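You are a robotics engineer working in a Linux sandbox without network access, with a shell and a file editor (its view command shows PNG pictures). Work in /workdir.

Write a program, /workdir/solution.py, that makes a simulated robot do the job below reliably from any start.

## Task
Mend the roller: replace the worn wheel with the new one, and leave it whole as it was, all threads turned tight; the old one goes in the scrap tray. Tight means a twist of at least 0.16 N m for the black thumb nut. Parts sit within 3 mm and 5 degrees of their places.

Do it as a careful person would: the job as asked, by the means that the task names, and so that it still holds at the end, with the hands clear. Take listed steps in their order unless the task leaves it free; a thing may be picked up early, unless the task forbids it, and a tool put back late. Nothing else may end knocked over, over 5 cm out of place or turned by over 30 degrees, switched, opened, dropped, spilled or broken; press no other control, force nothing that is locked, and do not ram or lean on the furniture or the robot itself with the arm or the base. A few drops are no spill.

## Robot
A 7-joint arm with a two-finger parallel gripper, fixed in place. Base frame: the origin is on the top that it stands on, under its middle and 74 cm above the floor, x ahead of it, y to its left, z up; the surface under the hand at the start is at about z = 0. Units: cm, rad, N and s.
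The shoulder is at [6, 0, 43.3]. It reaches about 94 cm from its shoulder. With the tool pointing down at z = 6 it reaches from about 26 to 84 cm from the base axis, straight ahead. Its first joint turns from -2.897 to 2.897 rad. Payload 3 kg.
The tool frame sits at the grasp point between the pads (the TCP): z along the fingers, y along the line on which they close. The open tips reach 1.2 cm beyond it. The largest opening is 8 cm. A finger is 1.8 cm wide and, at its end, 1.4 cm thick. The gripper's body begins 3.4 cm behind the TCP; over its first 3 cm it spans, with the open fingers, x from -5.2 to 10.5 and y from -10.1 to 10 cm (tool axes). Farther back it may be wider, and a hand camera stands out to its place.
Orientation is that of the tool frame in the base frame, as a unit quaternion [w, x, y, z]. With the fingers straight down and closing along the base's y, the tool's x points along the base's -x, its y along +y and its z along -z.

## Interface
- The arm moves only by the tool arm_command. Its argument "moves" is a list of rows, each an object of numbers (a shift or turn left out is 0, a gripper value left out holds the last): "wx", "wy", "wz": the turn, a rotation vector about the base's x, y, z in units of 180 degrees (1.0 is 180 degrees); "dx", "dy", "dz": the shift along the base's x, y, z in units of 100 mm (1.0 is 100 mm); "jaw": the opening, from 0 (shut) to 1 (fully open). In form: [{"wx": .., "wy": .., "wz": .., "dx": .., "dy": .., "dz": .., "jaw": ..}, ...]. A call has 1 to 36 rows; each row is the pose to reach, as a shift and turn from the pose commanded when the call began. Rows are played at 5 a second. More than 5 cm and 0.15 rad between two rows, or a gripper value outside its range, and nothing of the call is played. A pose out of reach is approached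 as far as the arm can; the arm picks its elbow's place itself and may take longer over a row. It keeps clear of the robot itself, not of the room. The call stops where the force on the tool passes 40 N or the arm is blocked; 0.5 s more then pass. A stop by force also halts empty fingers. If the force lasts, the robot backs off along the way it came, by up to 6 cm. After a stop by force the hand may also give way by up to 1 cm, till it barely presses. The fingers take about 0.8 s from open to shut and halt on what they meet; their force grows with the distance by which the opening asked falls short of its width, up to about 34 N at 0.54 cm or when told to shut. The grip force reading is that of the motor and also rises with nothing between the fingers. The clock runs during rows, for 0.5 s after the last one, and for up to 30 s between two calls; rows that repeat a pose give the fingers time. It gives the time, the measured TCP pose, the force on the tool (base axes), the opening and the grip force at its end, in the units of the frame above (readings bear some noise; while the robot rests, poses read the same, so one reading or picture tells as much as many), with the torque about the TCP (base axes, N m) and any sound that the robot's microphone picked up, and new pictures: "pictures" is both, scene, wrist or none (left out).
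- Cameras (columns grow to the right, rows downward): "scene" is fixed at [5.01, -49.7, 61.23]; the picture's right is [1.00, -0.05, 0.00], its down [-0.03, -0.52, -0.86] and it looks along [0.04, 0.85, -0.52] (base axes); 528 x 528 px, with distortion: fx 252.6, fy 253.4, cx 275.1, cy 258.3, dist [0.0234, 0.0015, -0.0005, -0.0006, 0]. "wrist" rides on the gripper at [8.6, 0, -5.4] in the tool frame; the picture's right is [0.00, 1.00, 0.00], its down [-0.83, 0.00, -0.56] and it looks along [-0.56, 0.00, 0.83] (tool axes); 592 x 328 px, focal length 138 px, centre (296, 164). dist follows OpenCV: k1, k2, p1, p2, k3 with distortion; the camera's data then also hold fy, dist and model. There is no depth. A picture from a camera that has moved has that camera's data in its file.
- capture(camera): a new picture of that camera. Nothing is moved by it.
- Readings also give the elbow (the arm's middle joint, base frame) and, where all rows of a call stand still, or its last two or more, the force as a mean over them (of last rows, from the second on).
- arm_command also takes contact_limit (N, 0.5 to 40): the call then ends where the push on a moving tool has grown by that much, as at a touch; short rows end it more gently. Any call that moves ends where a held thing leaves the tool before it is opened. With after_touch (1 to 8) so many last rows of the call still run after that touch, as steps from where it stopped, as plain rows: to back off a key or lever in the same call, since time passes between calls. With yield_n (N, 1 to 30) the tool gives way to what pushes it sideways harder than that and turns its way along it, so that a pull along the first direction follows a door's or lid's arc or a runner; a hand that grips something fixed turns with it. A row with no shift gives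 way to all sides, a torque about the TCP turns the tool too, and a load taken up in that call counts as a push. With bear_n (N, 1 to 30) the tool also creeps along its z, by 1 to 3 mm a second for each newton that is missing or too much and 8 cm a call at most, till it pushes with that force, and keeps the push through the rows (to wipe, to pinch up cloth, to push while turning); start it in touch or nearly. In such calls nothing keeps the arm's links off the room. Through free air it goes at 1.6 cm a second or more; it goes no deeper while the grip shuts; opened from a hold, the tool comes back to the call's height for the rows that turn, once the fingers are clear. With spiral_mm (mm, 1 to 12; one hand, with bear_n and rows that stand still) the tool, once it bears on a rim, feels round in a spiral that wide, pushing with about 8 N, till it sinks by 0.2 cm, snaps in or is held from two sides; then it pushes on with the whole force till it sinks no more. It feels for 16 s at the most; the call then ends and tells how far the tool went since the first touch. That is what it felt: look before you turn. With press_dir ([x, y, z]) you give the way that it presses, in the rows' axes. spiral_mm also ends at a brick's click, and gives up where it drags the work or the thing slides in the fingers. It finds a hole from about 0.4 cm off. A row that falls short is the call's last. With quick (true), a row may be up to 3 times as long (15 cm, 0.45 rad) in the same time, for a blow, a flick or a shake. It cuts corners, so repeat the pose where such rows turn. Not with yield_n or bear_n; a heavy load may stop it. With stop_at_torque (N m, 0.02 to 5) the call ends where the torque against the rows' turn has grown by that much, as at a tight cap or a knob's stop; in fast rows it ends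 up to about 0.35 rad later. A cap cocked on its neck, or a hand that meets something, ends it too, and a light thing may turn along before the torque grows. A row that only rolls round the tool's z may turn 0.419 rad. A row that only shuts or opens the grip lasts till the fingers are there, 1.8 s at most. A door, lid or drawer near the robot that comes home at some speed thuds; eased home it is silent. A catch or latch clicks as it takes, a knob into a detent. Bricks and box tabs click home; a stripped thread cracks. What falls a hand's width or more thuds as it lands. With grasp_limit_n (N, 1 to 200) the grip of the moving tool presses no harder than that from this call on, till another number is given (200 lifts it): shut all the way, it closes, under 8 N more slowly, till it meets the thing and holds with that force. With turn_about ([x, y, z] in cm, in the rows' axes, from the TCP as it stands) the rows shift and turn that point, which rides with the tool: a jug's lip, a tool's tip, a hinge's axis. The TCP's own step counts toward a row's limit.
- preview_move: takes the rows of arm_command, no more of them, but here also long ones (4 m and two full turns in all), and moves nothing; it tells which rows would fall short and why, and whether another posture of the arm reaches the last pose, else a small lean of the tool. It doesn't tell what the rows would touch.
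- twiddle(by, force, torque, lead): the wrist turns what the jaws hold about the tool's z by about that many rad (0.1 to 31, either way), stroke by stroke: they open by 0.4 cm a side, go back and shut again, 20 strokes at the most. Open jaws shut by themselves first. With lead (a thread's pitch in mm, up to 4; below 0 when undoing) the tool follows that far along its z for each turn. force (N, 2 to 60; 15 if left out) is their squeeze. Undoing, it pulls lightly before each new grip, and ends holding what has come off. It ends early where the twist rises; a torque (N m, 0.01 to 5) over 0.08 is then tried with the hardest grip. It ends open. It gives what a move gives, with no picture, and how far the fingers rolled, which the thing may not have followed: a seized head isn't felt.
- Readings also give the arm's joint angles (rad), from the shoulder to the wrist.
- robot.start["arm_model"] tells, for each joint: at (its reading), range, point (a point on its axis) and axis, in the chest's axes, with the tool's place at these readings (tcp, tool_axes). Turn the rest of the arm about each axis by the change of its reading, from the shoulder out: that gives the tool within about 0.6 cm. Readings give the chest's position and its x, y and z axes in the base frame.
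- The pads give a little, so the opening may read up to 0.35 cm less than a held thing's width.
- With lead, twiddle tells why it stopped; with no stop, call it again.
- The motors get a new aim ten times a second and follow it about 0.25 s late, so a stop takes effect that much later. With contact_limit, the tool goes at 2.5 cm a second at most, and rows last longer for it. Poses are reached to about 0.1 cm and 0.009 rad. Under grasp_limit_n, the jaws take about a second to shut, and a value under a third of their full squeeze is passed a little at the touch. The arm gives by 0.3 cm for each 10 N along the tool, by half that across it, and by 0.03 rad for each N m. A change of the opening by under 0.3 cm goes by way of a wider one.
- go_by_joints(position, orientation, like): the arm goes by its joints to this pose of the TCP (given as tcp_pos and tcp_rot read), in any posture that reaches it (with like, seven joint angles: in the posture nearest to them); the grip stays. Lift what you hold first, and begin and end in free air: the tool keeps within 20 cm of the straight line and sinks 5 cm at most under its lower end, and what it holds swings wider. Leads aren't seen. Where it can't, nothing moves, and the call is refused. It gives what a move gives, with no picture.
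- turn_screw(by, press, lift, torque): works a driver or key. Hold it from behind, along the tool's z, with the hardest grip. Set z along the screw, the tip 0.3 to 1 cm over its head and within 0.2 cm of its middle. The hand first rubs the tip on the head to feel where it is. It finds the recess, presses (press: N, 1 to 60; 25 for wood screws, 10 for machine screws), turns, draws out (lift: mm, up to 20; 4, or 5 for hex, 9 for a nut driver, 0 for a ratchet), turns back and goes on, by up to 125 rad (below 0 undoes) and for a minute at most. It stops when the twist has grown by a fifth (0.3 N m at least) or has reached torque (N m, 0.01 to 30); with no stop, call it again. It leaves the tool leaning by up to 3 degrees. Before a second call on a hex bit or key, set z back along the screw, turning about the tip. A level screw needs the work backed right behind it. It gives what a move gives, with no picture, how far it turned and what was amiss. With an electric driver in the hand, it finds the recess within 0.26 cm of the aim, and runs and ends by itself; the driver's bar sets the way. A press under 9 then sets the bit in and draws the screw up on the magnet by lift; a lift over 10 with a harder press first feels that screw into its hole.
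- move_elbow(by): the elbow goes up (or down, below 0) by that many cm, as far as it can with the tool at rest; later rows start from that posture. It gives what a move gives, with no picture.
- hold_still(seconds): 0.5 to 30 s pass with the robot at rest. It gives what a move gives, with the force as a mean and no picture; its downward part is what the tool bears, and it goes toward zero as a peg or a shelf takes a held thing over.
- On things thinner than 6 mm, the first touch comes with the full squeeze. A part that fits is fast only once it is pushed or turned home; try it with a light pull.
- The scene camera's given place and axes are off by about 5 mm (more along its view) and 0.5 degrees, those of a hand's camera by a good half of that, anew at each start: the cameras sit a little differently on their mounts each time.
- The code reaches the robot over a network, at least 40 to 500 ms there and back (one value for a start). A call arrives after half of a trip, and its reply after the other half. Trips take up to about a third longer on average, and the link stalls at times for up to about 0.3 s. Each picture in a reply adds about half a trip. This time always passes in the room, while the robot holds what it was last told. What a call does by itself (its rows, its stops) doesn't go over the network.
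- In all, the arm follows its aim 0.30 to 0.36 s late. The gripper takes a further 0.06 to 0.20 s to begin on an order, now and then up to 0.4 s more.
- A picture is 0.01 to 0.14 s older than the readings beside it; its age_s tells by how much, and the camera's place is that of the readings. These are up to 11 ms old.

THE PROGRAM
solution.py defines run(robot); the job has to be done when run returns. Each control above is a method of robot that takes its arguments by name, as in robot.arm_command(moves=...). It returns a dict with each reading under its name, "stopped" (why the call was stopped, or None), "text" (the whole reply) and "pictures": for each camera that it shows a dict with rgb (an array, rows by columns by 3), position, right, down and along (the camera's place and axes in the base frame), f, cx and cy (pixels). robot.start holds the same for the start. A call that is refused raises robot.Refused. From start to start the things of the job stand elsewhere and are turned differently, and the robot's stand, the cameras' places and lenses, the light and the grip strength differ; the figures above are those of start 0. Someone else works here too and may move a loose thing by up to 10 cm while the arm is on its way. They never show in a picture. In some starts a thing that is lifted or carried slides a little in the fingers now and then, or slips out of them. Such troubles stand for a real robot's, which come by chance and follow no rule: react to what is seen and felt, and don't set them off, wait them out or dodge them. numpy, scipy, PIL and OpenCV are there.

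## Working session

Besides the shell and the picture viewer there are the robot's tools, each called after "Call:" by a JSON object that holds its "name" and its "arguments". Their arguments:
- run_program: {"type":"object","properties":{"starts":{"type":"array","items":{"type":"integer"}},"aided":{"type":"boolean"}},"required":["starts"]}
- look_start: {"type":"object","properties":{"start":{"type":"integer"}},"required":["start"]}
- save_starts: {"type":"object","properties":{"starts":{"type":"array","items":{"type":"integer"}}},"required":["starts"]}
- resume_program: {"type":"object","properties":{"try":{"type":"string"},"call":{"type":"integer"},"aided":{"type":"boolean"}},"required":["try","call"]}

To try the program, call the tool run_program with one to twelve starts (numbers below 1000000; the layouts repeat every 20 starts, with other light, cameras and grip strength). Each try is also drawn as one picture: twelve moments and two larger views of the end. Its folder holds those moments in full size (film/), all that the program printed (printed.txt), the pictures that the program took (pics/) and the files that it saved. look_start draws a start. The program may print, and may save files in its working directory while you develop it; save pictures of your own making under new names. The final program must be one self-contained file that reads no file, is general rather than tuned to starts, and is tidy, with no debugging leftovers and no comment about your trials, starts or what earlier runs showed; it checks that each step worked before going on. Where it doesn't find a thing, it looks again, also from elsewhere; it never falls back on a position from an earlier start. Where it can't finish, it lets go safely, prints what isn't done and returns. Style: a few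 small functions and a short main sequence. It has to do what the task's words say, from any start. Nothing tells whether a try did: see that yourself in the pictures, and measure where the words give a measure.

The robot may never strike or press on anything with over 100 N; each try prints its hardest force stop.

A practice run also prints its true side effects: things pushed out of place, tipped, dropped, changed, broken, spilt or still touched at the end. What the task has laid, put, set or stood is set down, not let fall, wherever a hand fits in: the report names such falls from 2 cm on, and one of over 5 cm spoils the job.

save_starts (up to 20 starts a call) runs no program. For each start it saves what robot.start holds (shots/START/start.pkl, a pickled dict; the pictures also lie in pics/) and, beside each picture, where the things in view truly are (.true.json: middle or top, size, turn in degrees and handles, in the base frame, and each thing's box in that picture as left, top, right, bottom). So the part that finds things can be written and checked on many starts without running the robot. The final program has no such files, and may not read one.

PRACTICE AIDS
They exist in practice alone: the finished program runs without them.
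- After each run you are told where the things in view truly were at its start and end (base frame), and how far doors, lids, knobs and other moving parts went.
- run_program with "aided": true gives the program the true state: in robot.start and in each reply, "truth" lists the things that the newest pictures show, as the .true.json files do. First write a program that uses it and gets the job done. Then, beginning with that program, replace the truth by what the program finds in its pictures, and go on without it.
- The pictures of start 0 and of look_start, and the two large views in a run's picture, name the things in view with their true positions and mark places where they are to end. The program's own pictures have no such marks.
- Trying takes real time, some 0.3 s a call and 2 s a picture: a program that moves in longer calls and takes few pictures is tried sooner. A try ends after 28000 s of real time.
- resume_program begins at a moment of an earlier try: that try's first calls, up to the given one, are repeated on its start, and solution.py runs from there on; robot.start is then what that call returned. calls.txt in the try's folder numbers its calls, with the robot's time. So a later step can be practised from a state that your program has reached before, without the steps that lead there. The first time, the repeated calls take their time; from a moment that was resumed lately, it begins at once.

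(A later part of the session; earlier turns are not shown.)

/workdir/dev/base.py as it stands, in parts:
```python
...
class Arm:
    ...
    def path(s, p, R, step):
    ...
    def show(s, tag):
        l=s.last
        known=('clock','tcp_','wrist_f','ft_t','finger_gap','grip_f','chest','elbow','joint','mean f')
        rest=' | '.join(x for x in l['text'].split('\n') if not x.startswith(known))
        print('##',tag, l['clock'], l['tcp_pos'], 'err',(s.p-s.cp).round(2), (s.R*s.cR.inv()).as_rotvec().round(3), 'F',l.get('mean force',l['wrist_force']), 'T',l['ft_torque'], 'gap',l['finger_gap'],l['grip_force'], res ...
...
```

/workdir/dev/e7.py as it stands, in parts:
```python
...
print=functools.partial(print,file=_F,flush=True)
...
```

```bash
cd /workdir; cat > dev/data.py <<'EOF'
import pickle, glob, cv2, numpy as np
def load(run):
    L=pickle.load(open(run+'/log.pkl','rb'))
    for e in L: e['pic']['rgb']=cv2.imdecode(e['pic']['rgb'],1)
    return L
RUNS=sorted(glob.glob('runs/010_*')+glob.glob('runs/011_*'),key=lambda r:int(r.split('start')[1]))
def tru(e,name):
    for t in e['truth']:
        if t['name']==name and 'centre' in t: return t
def sheet(ims,cols,out):
    ims=list(ims)
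    while len(ims)%cols: ims.append(np.zeros_like(ims[0]))
    cv2.imwrite(out,np.vstack([np.hstack(ims[i:i+cols]) for i in range(0,len(ims),cols)])[...,::-1])
EOF
python3 - <<'EOF'
import sys; sys.path.insert(0,'dev')
from data import *
ims=[]
for r in RUNS:
    L=load(r)
    g=lambda tag,n,i=0:[e for e in L if e['tag']==tag and (n is None or e['name']==n)][i]['pic']['rgb']
    row=[g('cal',None,2)[150:220,261:331], g('over','black thumb nut')[175:245,261:331], g('over','brass collar')[175:245,261:331], g('over','new wheel')[160:260,246:346]]
    ims.append(np.hstack([cv2.resize(i,(140,140),interpolation=cv2.INTER_CUBIC) for i in row]))
sheet(ims,3,'v/a.png')
EOF
```

```text
(no output)
```

View /workdir/v/a.png

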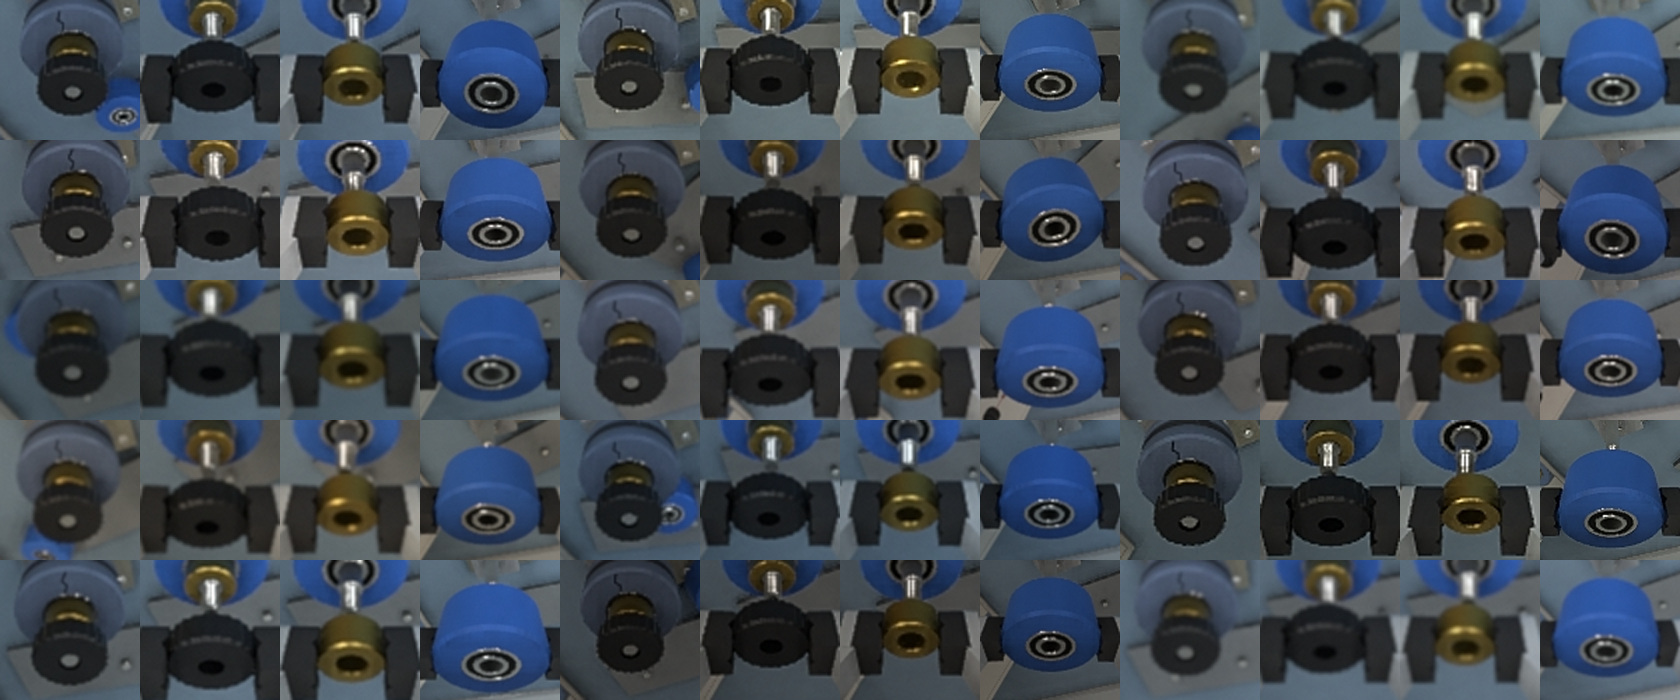

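```bash
cd /workdir; python3 - <<'EOF'
import sys; sys.path.insert(0,'dev')
from data import *
np.set_printoptions(precision=2,suppress=True,linewidth=200)
def proj(pic,P):
    d=np.asarray(P)-pic['position']; z=d@pic['along']
    return np.stack([pic['cx']+pic['f']*(d@pic['right'])/z, pic['cy']+pic['f']*(d@pic['down'])/z],-1)
def col(pic,P):
    uv=np.round(proj(pic,P)).astype(int); uv=uv[(uv[:,0]>=0)&(uv[:,0]<592)&(uv[:,1]>=0)&(uv[:,1]<328)]
    return np.median(pic['rgb'][uv[:,1],uv[:,0]],0)
A=np.linspace(0,6.28,24,endpoint=False)
ring=lambda c,r,z:np.c_[c[0]+r*np.cos(A),c[1]+r*np.sin(A),A*0+z]
S={}
for r in RUNS:
    L=load(r)
    def add(k,e,c):
        ref=np.median(e['pic']['rgb'][295:325,150:440].reshape(-1,3),0)
        l=np.log((c+4)/(ref+4)); S.setdefault(k,[]).append([l[2]-l[0], l[1]-(l[0]+l[2])/2, l.mean(), *np.log([c[2]+4,c[1]+4]/np.array([c[0]+4,np.sqrt((c[0]+4)*(c[2]+4))])), c.mean()])
        S.setdefault('ref',[]).append([np.log(ref[2]/ref[0]), np.log(ref[1]/np.sqrt(ref[0]*ref[2])),0,0,0,ref.mean()])
    for e in L:
        p=e['pic']
        if e['tag']=='cal':
            c=tru(e,'black thumb nut')['centre']; add('nut_on',e,col(p,ring(c,1.0,12.3)))
        if e['tag']=='stack' and e['name']=='worn wheel':
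            c=tru(e,'worn wheel')['centre']; add('worn_on',e,col(p,ring(c,2.0,9.6)))
        if e['tag'] in('near','far','put'):
            t=tru(e,e['name']); 
            if not t: continue
            c=t['centre']; rr={'black thumb nut':1,'brass collar':.82,'new wheel':2,'worn wheel':2}[e['name']]
            add(e['name']+'_'+e['tag'],e,col(p,ring(c,rr,c[2]+t['size'][2]/2)))
            if e['name'] in('brass collar','black thumb nut'): add('table_'+e['tag'],e,col(p,ring(c,3.5,0)))
        if e['tag']=='survey':
            t=tru(e,'scrap tray')
            if t: add('tray',e,col(p,ring(t['centre'],3,.4)))
            t=tru(e,'roller parts board')
            if t: add('board',e,col(p,ring(t['centre'],3,.8)))
            t=tru(e,'new wheel')
            if t: add('new_survey',e,col(p,ring(t['centre'],2,t['centre'][2]+1.3)))
print('b-r, g, bright (rel. to hand) | raw b-r, g, mean')
for k,v in sorted(S.items()):
    v=np.array(v); print('%-22s'%k, np.percentile(v,2,0), np.median(v,0), np.percentile(v,98,0))
EOF
```

```text
b-r, g, bright (rel. to hand) | raw b-r, g, mean
black thumb nut_far    [-0.04 -0.02 -1.34 -0.08 -0.02 29.68] [ 0.01 -0.01 -1.21  0.01  0.   39.25] [ 0.06  0.01 -1.12  0.18  0.03 50.93]
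black thumb nut_near   [-0.08 -0.02 -1.35 -0.09 -0.02 27.12] [-0.03 -0.   -1.24 -0.01  0.01 36.5 ] [ 0.02  0.02 -1.12  0.16  0.04 43.02]
black thumb nut_put    [-0.07 -0.02 -1.32 -0.1  -0.03 26.93] [-0.03 -0.   -1.25  0.    0.   36.  ] [ 0.06  0.01 -1.16  0.14  0.03 51.44]
board                  [-0.01 -0.02 -0.55 -0.1  -0.03 74.3 ] [  0.03   0.01  -0.34   0.04   0.01 100.83] [  0.1    0.02  -0.24   0.24   0.04 117.13]
brass collar_far       [-0.7   0.11 -0.74 -0.69  0.12 63.  ] [-0.53  0.15 -0.49 -0.55  0.16 89.  ] [ -0.24   0.2   -0.38  -0.16   0.21 103.64]
brass collar_near      [-0.89  0.09 -0.66 -0.85  0.12 63.91] [-0.73  0.21 -0.51 -0.65  0.21 82.  ] [ -0.13   0.24  -0.44  -0.14   0.26 100.56]
brass collar_put       [-0.88  0.15 -0.64 -0.83  0.17 62.95] [-0.7   0.19 -0.55 -0.67  0.21 83.5 ] [-0.08  0.24 -0.45 -0.1   0.26 96.68]
new wheel_far          [ 0.8  -0.07 -0.59  0.86 -0.05 79.59] [  1.03  -0.02  -0.38   1.04  -0.02 105.  ] [  1.09  -0.01  -0.11   1.16   0.01 121.78]
new wheel_near         [ 0.77 -0.07 -0.59  0.81 -0.06 71.6 ] [ 1.03 -0.02 -0.44  1.06 -0.02 95.17] [  1.09   0.    -0.15   1.2    0.02 118.25]
new wheel_put          [ 0.89 -0.03 -0.56  0.89 -0.03 72.23] [ 1.02 -0.02 -0.4   1.06 -0.01 98.5 ] [  1.08  -0.    -0.29   1.23   0.01 111.31]
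new_survey             [ 0.38 -0.1  -0.73  0.36 -0.09 68.07] [ 0.82 -0.04 -0.43  0.84 -0.03 99.33] [  1.02   0.01  -0.25   1.07   0.01 121.15]
nut_on                 [-0.1  -0.03 -1.42 -0.13 -0.03 24.58] [ 0.01 -0.   -1.22 -0.02  0.01 37.33] [ 0.17  0.02 -0.46  0.17  0.04 83.33]
ref                    [ -0.1   -0.01   0.     0.     0.   100.67] [  0.01   0.01   0.     0.     0.   136.67] [  0.18   0.03   0.     0.     0.   189.33]
table_far              [ 0.21  0.01 -0.32  0.13  0.01 96.26] [  0.23   0.02  -0.14   0.23   0.03 124.17] [  0.26   0.03  -0.03   0.38   0.05 151.88]
table_near             [ 0.18  0.01 -0.31  0.14  0.   86.62] [  0.21   0.02  -0.19   0.24   0.02 112.5 ] [  0.25   0.03  -0.08   0.39   0.05 134.28]
table_put              [ 0.19  0.01 -0.32  0.14  0.   84.26] [  0.22   0.02  -0.18   0.25   0.03 112.92] [  0.25   0.03  -0.08   0.38   0.05 134.66]
tray                   [-1.49  0.3  -0.62 -1.52  0.31 73.87] [ -1.3    0.42  -0.47  -1.26   0.43 104.17] [ -1.03   0.51  -0.3   -1.01   0.52 116.72]
worn wheel_put         [ 0.16 -0.07 -0.61  0.15 -0.07 62.82] [ 0.28 -0.04 -0.45  0.3  -0.03 72.33] [ 0.34 -0.01 -0.35  0.43  0.   91.39]
worn_on                [ 0.26 -0.04 -0.54  0.19 -0.04 71.06] [ 0.29 -0.03 -0.44  0.31 -0.02 87.33] [  0.33  -0.02  -0.33   0.43  -0.   107.01]
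```

```bash
cd /workdir; mkdir -p src; cat > src/a_head.py <<'EOF'
"""Mend the centring roller: take off nut, collar and worn wheel, fit the new wheel, rebuild.

Lengths are in cm in the robot's base frame, whose z = 0 is the table top; angles are in rad.
"""
from collections import namedtuple

import cv2
import numpy as np
from scipy import ndimage, optimize
from scipy.spatial.transform import Rotation

# Every part is a ring. hole: radius of the differently coloured middle of its face;
# seat: height of its foot on the roller; grip: height of the TCP over its top when held.
Part = namedtuple("Part", "name colour radius height hole seat grip")
NUT = Part("thumb nut", "black", 1.5, 1.4, 0.0, 10.9, 0.05)
COLLAR = Part("brass collar", "brass", 1.1, 1.2, 0.0, 9.6, 0.25)
WORN = Part("worn wheel", "faded", 2.6, 2.6, 1.2, 7.0, -0.25)
NEW = Part("new wheel", "blue", 2.6, 2.6, 1.2, 7.0, -0.25)

UP = np.array([0.0, 0.0, 1.0])
CELL = 0.4                           # grid step of the top views


EOF
cat > src/b_view.py <<'EOF'
# ---------------------------------------------------------------- pictures

def ramp(value, zero, one):
    return np.clip((value - zero) / (one - zero), 0, 1)


def colour_maps(rgb, white):
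    """How much each pixel has each colour of the job (0 to 1), given the picture's grey."""
    level = np.log((rgb.astype(np.float32) + 4) / (np.float32(white) + 4))
    blue = level[..., 2] - level[..., 0]
    green = level[..., 1] - (level[..., 0] + level[..., 2]) / 2
    light = level.mean(-1)
    calm_blue, calm_green = (cv2.GaussianBlur(c, (0, 0), 1.0) for c in (blue, green))
    bluish = ramp(calm_blue, 0.09, 0.16) * ramp(calm_blue, 0.55, 0.42)
    return {
        "black": ramp(light, -0.7, -1.1) * ramp(abs(blue), 0.5, 0.25),
        "blue": ramp(blue, 0.35, 0.8),
        "brass": ramp(blue, 0.1, -0.35) * ramp(green, 0.03, 0.09) * ramp(calm_green, 0.36, 0.28),
        "yellow": ramp(blue, -0.5, -0.9) * ramp(green, 0.15, 0.25),
        "faded": bluish * ramp(calm_green, 0.005, -0.02) * ramp(light, -0.15, -0.3),
        "table": bluish * ramp(calm_green, -0.02, 0.005) * ramp(light, -0.9, -0.7),
    }


def box_corners(x, y, z):
    return np.array([[a, b, c] for a in x for b in y for c in z], float)


class View:
    """A wrist picture with its camera; mount (shift, turn) corrects the camera's given place."""

    def __init__(self, picture, tool_pos, tool_rot, gap, mount):
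        self.picture, self.mount = picture, mount
        rgb = picture["rgb"]
        rows, cols = rgb.shape[:2]
        gripper_body = rgb[int(0.9 * rows):, cols // 4:3 * cols // 4]
        self.maps = colour_maps(rgb, np.median(gripper_body.reshape(-1, 3), 0))
        hand = np.zeros((rows, cols), np.uint8)
        hand[int(0.8 * rows):] = 1
        for side in (-1, 1):
            pad = box_corners((-1.1, 1.1), side * (gap / 2 + np.array([-0.3, 1.6])), (-0.9, 1.4))
            stem = box_corners((-1.3, 1.3), side * (gap / 2 + np.array([0.0, 3.0])), (-3.4,))
            outline = self.project(tool_pos + tool_rot.apply(np.vstack([pad, stem])))
            cv2.fillConvexPoly(hand, cv2.convexHull(np.int32(outline.round())), 1)
        self.clear = 1 - np.float32(hand)

    def project(self, points, mount=None):
        mount = self.mount if mount is None else mount
        pic = self.picture
        axes = np.array([pic["right"], pic["down"], pic["along"]])
        seen = (points - np.asarray(pic["position"])) @ axes.T - mount[:3]
        seen = seen + np.cross(seen, mount[3:])
        return pic["f"] * seen[..., :2] / np.maximum(seen[..., 2:], 1e-3) + [pic["cx"], pic["cy"]] - 0.5

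    def sample(self, image, points):
        """The image at these points of space, with 0 where the camera doesn't show them."""
        pixels = np.float32(np.clip(self.project(points), -9, 9999))
        return cv2.remap(image * self.clear, pixels, None, cv2.INTER_LINEAR)


def grid(middle, reach, height):
    steps = np.arange(-reach, reach + CELL / 2, CELL)
    x, y = np.meshgrid(middle[0] + steps, middle[1] + steps, indexing="ij")
    return np.dstack([x, y, np.full_like(x, height)])


# ---------------------------------------------------------------- fitting rings to pictures

CIRCLE = np.array([[np.cos(a), np.sin(a)] for a in np.linspace(0, 2 * np.pi, 48, endpoint=False)])


def rims(centre, axis, radius, levels):
    across = np.cross(axis, [0.6, 0.0, 0.8] if abs(axis @ [0.6, 0.0, 0.8]) < 0.9 else [0.0, 1.0, 0.0])
    across /= np.linalg.norm(across)
    rim = centre + radius * CIRCLE @ np.array([across, np.cross(axis, across)])
    return np.vstack([rim + level * axis for level in levels])


def outside(pixels, shape):
    """Distance in px from the convex outline of these image points; below 0 inside."""
    return (pixels @ CIRCLE.T - (shape @ CIRCLE.T).max(0)).max(1)


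class Patch:
    """The pixels round a part in one view, to compare with the part drawn at a trial pose."""

    def __init__(self, view, part, centre, axis, border):
        self.view, self.part = view, part
        shape = self.outline(centre, axis)
        size = view.clear.shape[::-1]
        low, high = (np.clip(np.int32(b), 0, size) for b in (shape.min(0) - border, shape.max(0) + border + 1))
        pixels = np.mgrid[low[0]:high[0], low[1]:high[1]].reshape(2, -1).T
        keep = (view.clear[pixels[:, 1], pixels[:, 0]] > 0) & (outside(pixels, shape) < border)
        self.pixels = pixels[keep]
        self.seen = view.maps[part.colour][self.pixels[:, 1], self.pixels[:, 0]]
        self.area = cv2.contourArea(cv2.convexHull(np.float32(shape)))

    def outline(self, centre, axis, mount=None):
        half = self.part.height / 2
        return self.view.project(rims(centre, axis, self.part.radius, (-half, half)), mount)

    def drawn(self, centre, axis, swell=0.0, mount=None):
        cover = 0.5 - 0.5 * np.tanh(outside(self.pixels, self.outline(centre, axis, mount)) - swell)
        if self.part.hole:
            face = np.sign(axis @ (self.view.picture["position"] - centre)) * self.part.height / 2
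            hole = self.view.project(rims(centre, axis, self.part.hole, (face,)), mount)
            cover *= 0.5 + 0.5 * np.tanh(outside(self.pixels, hole) + swell)
        return cover

    def match(self, centre, axis, swell=0.0):
        """Overlap of the drawn and the seen part, 0 to 1; 0 where it is mostly out of sight."""
        drawn = self.drawn(centre, axis, swell)
        if drawn.sum() < 0.4 * self.area:
            return 0.0
        return np.minimum(drawn, self.seen).sum() / np.maximum(drawn, self.seen).sum()


EOF
cat > dev/mk.sh <<'EOF'
#!/bin/bash
cd /workdir; cat src/[a-z]_*.py > sol.py
EOF
chmod +x dev/mk.sh; dev/mk.sh; cat >> dev/data.py <<'EOF'
import sys; sys.path.insert(0,'/workdir')
import sol
from scipy.spatial.transform import Rotation as Rot
np.set_printoptions(precision=2,suppress=True,linewidth=200)
def V(e,mount=None): return sol.View(e['pic'],e['p'],Rot.from_matrix(e['R']),e['gap'],np.zeros(6) if mount is None else mount)
def paint(v):
    m=v.maps; o=np.zeros(m['blue'].shape+(3,))+128
    for k,c in dict(table=(150,220,220),faded=(200,0,200),black=(0,0,0),blue=(0,0,255),yellow=(255,255,0),brass=(255,100,0)).items():
        o=o*(1-m[k][...,None])+m[k][...,None]*c
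    return np.uint8(o*(0.5+0.5*v.clear[...,None]))
def pick(L,tag,n=None): return [e for e in L if e['tag']==tag and (n is None or e['name']==n)]
EOF
python3 - <<'EOF'
import sys; sys.path.insert(0,'dev')
from data import *
ims=[]
for r,tag,n,i in ((RUNS[0],'survey',None,0),(RUNS[10],'survey',None,2),(RUNS[14],'bare',None,0),(RUNS[13],'cal',None,2)):
    e=pick(load(r),tag,n)[i]; ims+=[e['pic']['rgb'],paint(V(e))]
sheet(ims,2,'v/a.png')
EOF
```

```text
(no output)
```

View /workdir/v/a.png

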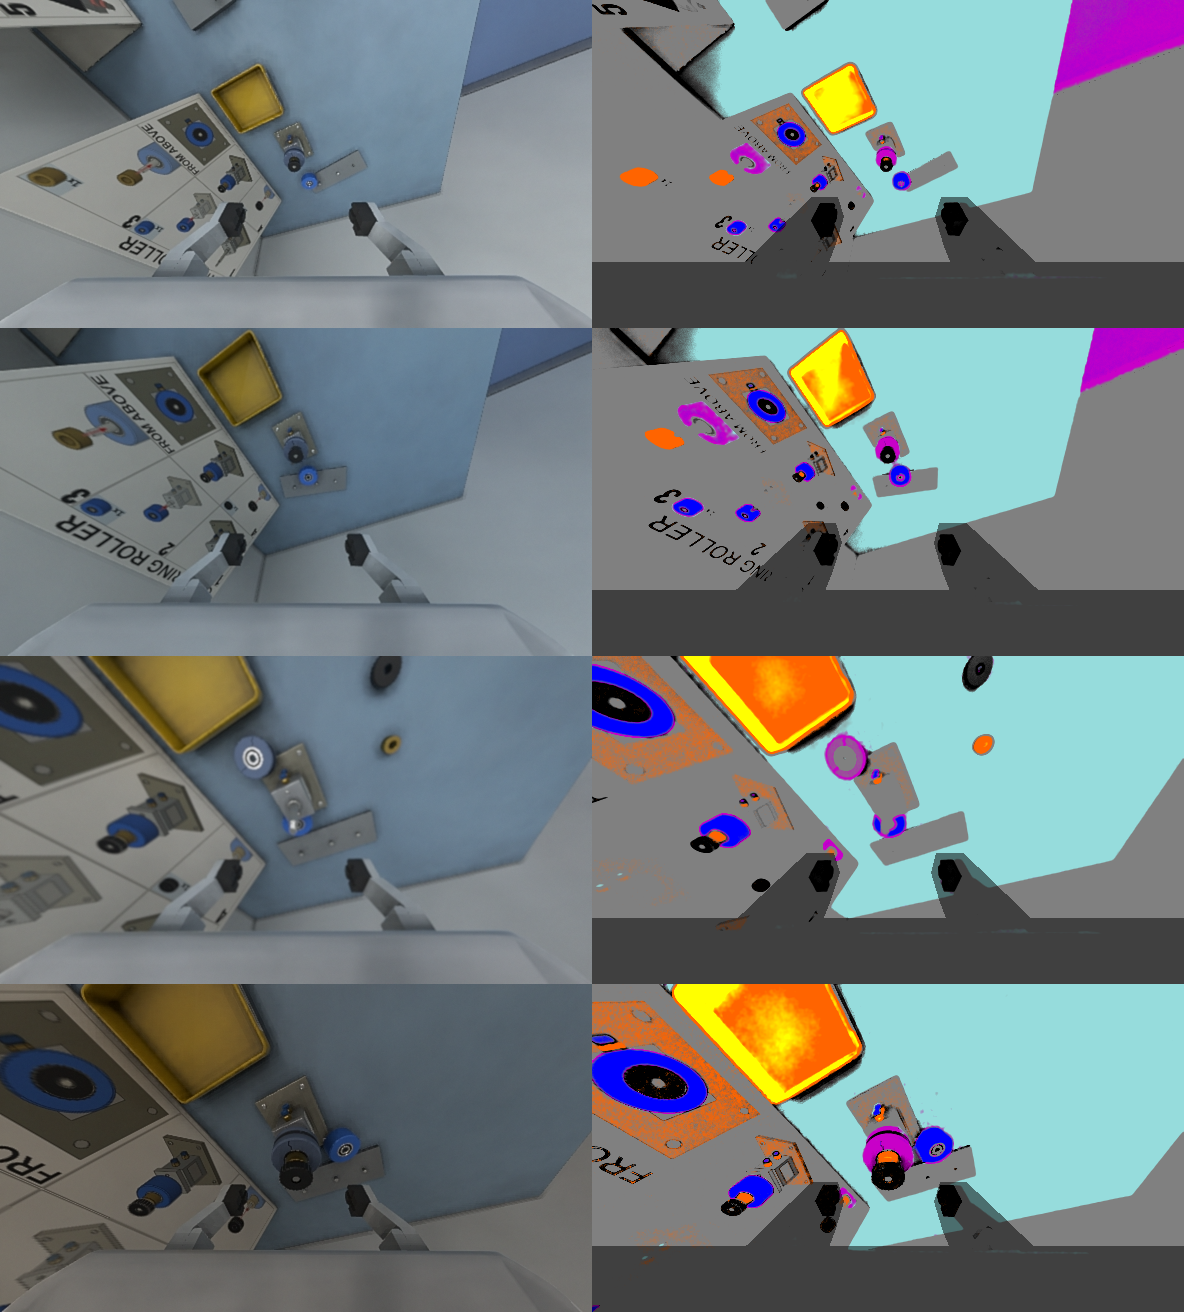

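```bash
cd /workdir; python3 - <<'EOF'
s=open('src/b_view.py').read()
s=s.replace(' * ramp(calm_green, 0.005, -0.02) * ramp(light, -0.15, -0.3),',' * ramp(calm_green, 0.01, -0.015),')
open('src/b_view.py','w').write(s)
EOF
cat > src/c_fit.py <<'EOF'
Pose = namedtuple("Pose", "centre axis match")


def solve(residuals, start):
    return optimize.least_squares(lambda change: residuals(start + change), np.zeros(len(start)), x_scale=0.1,
                                  loss="soft_l1", f_scale=0.4, xtol=1e-3, ftol=1e-4, max_nfev=25).x + start


def fit_part(part, views, centre, axis=UP, spread=(3, 3, 1), tilt_spread=0.3):
    """The pose that explains the views best, near a guess that is good to about these spreads."""
    sideways = rims(np.zeros(3), axis, 1.0, (0,))[[0, len(CIRCLE) // 4]]
    scale = np.r_[spread, tilt_spread, tilt_spread, 0.4]

    def unpack(values):
        shift, turn, swell = np.split(values * np.minimum(scale, 1), [3, 5])
        return centre + shift, Rotation.from_rotvec(turn @ sideways).apply(axis), swell[0]

    def residuals(values):
        errors = [patch.drawn(*unpack(values)) - patch.seen for patch in patches]
        return np.concatenate(errors + [0.5 * values / np.maximum(scale, 1)])

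    values = np.zeros(6)
    for border in (7, 3):
        patches = [Patch(view, part, *unpack(values)[:2], border) for view in views]
        values = solve(residuals, values)
    middle, up, _ = unpack(values)
    return Pose(middle, up if up[2] >= 0 else -up, min(patch.match(*unpack(values)) for patch in patches))


def calibrate(views, axle):
    """The axle's place and the camera's mounting error, from views of the nut from several sides."""
    nut = NUT._replace(hole=0.36)
    scale = np.array([0.3, 0.3, 0.3, 0.006, 0.006, 0.006, 0.5])

    def unpack(values):
        centre = np.r_[axle + values[:2], nut.seat + nut.height / 2]
        return centre, UP, values[8] * scale[6], values[2:8] * scale[:6]

    def residuals(values):
        return np.concatenate([patch.drawn(*unpack(values)) - patch.seen for patch in patches] + [0.7 * values[2:]])

    values = np.zeros(9)
    for border in (8, 5, 3):
        patches = [Patch(view, nut, unpack(values)[0], UP, border) for view in views]
        values = solve(residuals, values)
        for view in views:
            view.mount = unpack(values)[3]
    centre, _, swell, mount = unpack(values)
    return centre[:2], mount, min(patch.match(centre, UP, swell) for patch in patches)


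def ring_kernel(inner, outer):
    reach = int(outer / CELL) + 1
    distance = CELL * np.hypot(*np.mgrid[-reach:reach + 1, -reach:reach + 1])
    ring = np.float32((distance >= inner) & (distance <= outer))
    return ring / ring.sum()


def likeness(view, part, points):
    """For each point of a level grid, how well the top of the part lying there would show."""
    top = view.sample(view.maps[part.colour], points)
    face = cv2.filter2D(top, -1, ring_kernel(1.15 * part.hole, 0.85 * part.radius))
    return face - cv2.filter2D(top, -1, ring_kernel(part.radius + 0.4, part.radius + 1.2))


def peaks(score, points, least, count):
    """The places of the highest local maxima of a top view."""
    tops = (score == ndimage.maximum_filter(score, int(4 / CELL))) & (score > least)
    return points[tops][np.argsort(-score[tops])[:count]]


def spot_roller(views, middle):
    """The axle's rough place: where all views show the black nut over the worn wheel, or None."""
    points = grid(middle, 32, NUT.seat + NUT.height)
    wheel_tops = grid(middle, 32, WORN.seat + WORN.height)
    ring = ring_kernel(1.7, WORN.radius)
    score = np.min([np.minimum(likeness(view, NUT, points),
                               1.5 * cv2.filter2D(view.sample(view.maps["faded"], wheel_tops), -1, ring))
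                    for view in views], 0)
    found = peaks(score, points, 0.25, 1)
    return found[0, :2] if len(found) else None


EOF
dev/mk.sh; cat > dev/t_cal.py <<'EOF'
import sys,time; sys.path.insert(0,'dev')
from data import *
M={}
for r in RUNS:
    L=load(r); c=np.array(tru(pick(L,'cal')[0],'black thumb nut')['centre'][:2])
    S=pick(L,'survey'); sv=[V(e) for e in S]
    g=sol.spot_roller(sv[-2:],S[-2]['p'][:2]); g1=sol.spot_roller(sv[-2:-1],S[-2]['p'][:2])
    t=time.time()
    ax,m,q=sol.calibrate([V(e) for e in pick(L,'cal')]+sv[-2:],g)
    M[r]=m
    print(r[-7:],'rough',g-c,None if g1 is None else g1-c,'fine',ax-c,'mount',m[:3],(m[3:]*57.3),'q %.2f'%q,'%.1fs'%(time.time()-t))
pickle.dump(M,open('dev/mounts.pkl','wb'))
EOF
python3 dev/t_cal.py
```

```text
_start1 rough [-0.63 -0.47] [-0.63 -0.47] fine [-0.03 -0.1 ] mount [-0.13 -0.46 -0.93] [-1.86  0.14 -0.05] q 0.32 1.8s
_start2 rough [-0.4  -0.58] [-0.8  -0.58] fine [-0.15 -0.09] mount [-0.02 -0.3  -1.21] [-1.86 -0.16 -0.78] q 0.62 1.6s
_start3 rough [-0.32 -0.5 ] [-0.72 -0.5 ] fine [ 0.12 -0.1 ] mount [-0.17 -0.31 -0.95] [-1.67 -0.17 -0.5 ] q 0.35 1.5s
_start4 rough [-0.34 -0.37] [-0.34 -0.37] fine [ 0.13 -0.15] mount [-0.3  -0.35 -0.58] [-1.6   0.02 -0.14] q 0.41 1.7s
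_start5 rough [-0.28 -0.26] [-0.28 -0.26] fine [ 0.17 -0.19] mount [-0.11 -0.46 -0.84] [-1.84 -0.24 -0.29] q 0.32 1.8s
_start6 rough [ 0.1  -0.05] [ 0.1  -0.05] fine [-0.09 -0.1 ] mount [-0.14 -0.9  -0.74] [-1.85 -0.18 -0.19] q 0.53 1.9s
_start7 rough [-0.55 -0.53] [-0.55 -0.53] fine [0.28 0.01] mount [-0.12 -0.08 -0.06] [-1.61  0.21 -0.27] q 0.31 2.3s
_start8 rough [-0.23 -0.2 ] [-0.23 -0.2 ] fine [-0.08  0.13] mount [ 0.05 -0.7  -0.52] [-1.31 -0.22 -0.06] q 0.32 1.7s
_start9 rough [-0.6  -0.89] [-0.6  -0.89] fine [ 0.02 -0.17] mount [-0.09 -0.37 -0.9 ] [-1.76  0.24 -0.43] q 0.33 1.7s
start10 rough [-0.06 -0.36] [-0.06 -0.76] fine [ 0.02 -0.15] mount [ 0.08 -0.87 -0.98] [-1.92 -0.16 -0.86] q 0.53 1.7s
start11 rough [-0.26 -0.32] [-0.26 -0.32] fine [ 0.14 -0.05] mount [ 0.06 -0.96 -1.56] [-1.96 -0.11 -0.38] q 0.31 1.9s
start12 rough [ 0.26 -0.  ] [ 0.26 -0.4 ] fine [ 0.15 -0.08] mount [ 0.05 -0.98 -0.91] [-1.97 -0.48 -0.19] q 0.31 2.1s
start13 rough [-0.76 -0.49] [-0.76 -0.49] fine [-0.11 -0.12] mount [-0.04 -0.61 -0.04] [-2.05 -0.19 -0.42] q 0.38 2.1s
start15 rough [-0.54  0.12] [-0.94  0.12] fine [-0.18 -0.01] mount [-0.03 -0.57 -1.54] [-2.08 -0.29 -0.58] q 0.36 1.9s
start19 rough [-0.31 -0.48] [-0.31 -0.48] fine [-0.07  0.21] mount [ 0.2  -0.44 -0.97] [-1.53 -0.13 -0.23] q 0.30 1.9s
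```

```bash
cd /workdir; cat >> dev/data.py <<'EOF'
def overlay(v,part,centre,axis=None,size=60,k=5,mount=None,painted=False):
    axis=sol.UP if axis is None else axis
    centre=np.asarray(centre,float)
    u=v.project(centre,mount); x0,y0=np.int32(u-size//2)
    src=paint(v) if painted else v.picture['rgb']
    im=cv2.copyMakeBorder(src,200,200,200,200,0)[y0+200:y0+200+size,x0+200:x0+200+size]
    im=cv2.resize(im,None,fx=k,fy=k,interpolation=cv2.INTER_CUBIC)
    for rad,lev in ((part.radius,part.height/2),(part.radius,-part.height/2),(part.hole or 0.4,part.height/2)):
        p=(v.project(sol.rims(centre,axis,rad,(lev,)),mount)-[x0,y0]+0.5)*k-0.5
        cv2.polylines(im,[np.int32(p*8)],True,(255,0,0) if lev>0 else (0,255,0),1,cv2.LINE_AA,3)
    return im
EOF
python3 - <<'EOF'
import sys; sys.path.insert(0,'dev')
from data import *
ims=[]
for r in (RUNS[1],RUNS[3],RUNS[10]):
    L=load(r)
    for e in pick(L,'survey')[-1:]+pick(L,'cal')[:4]:
        ims.append(overlay(V(e),sol.NUT,tru(e,'black thumb nut')['centre']))
sheet(ims,5,'v/a.png')
EOF
```

```text
(no output)
```

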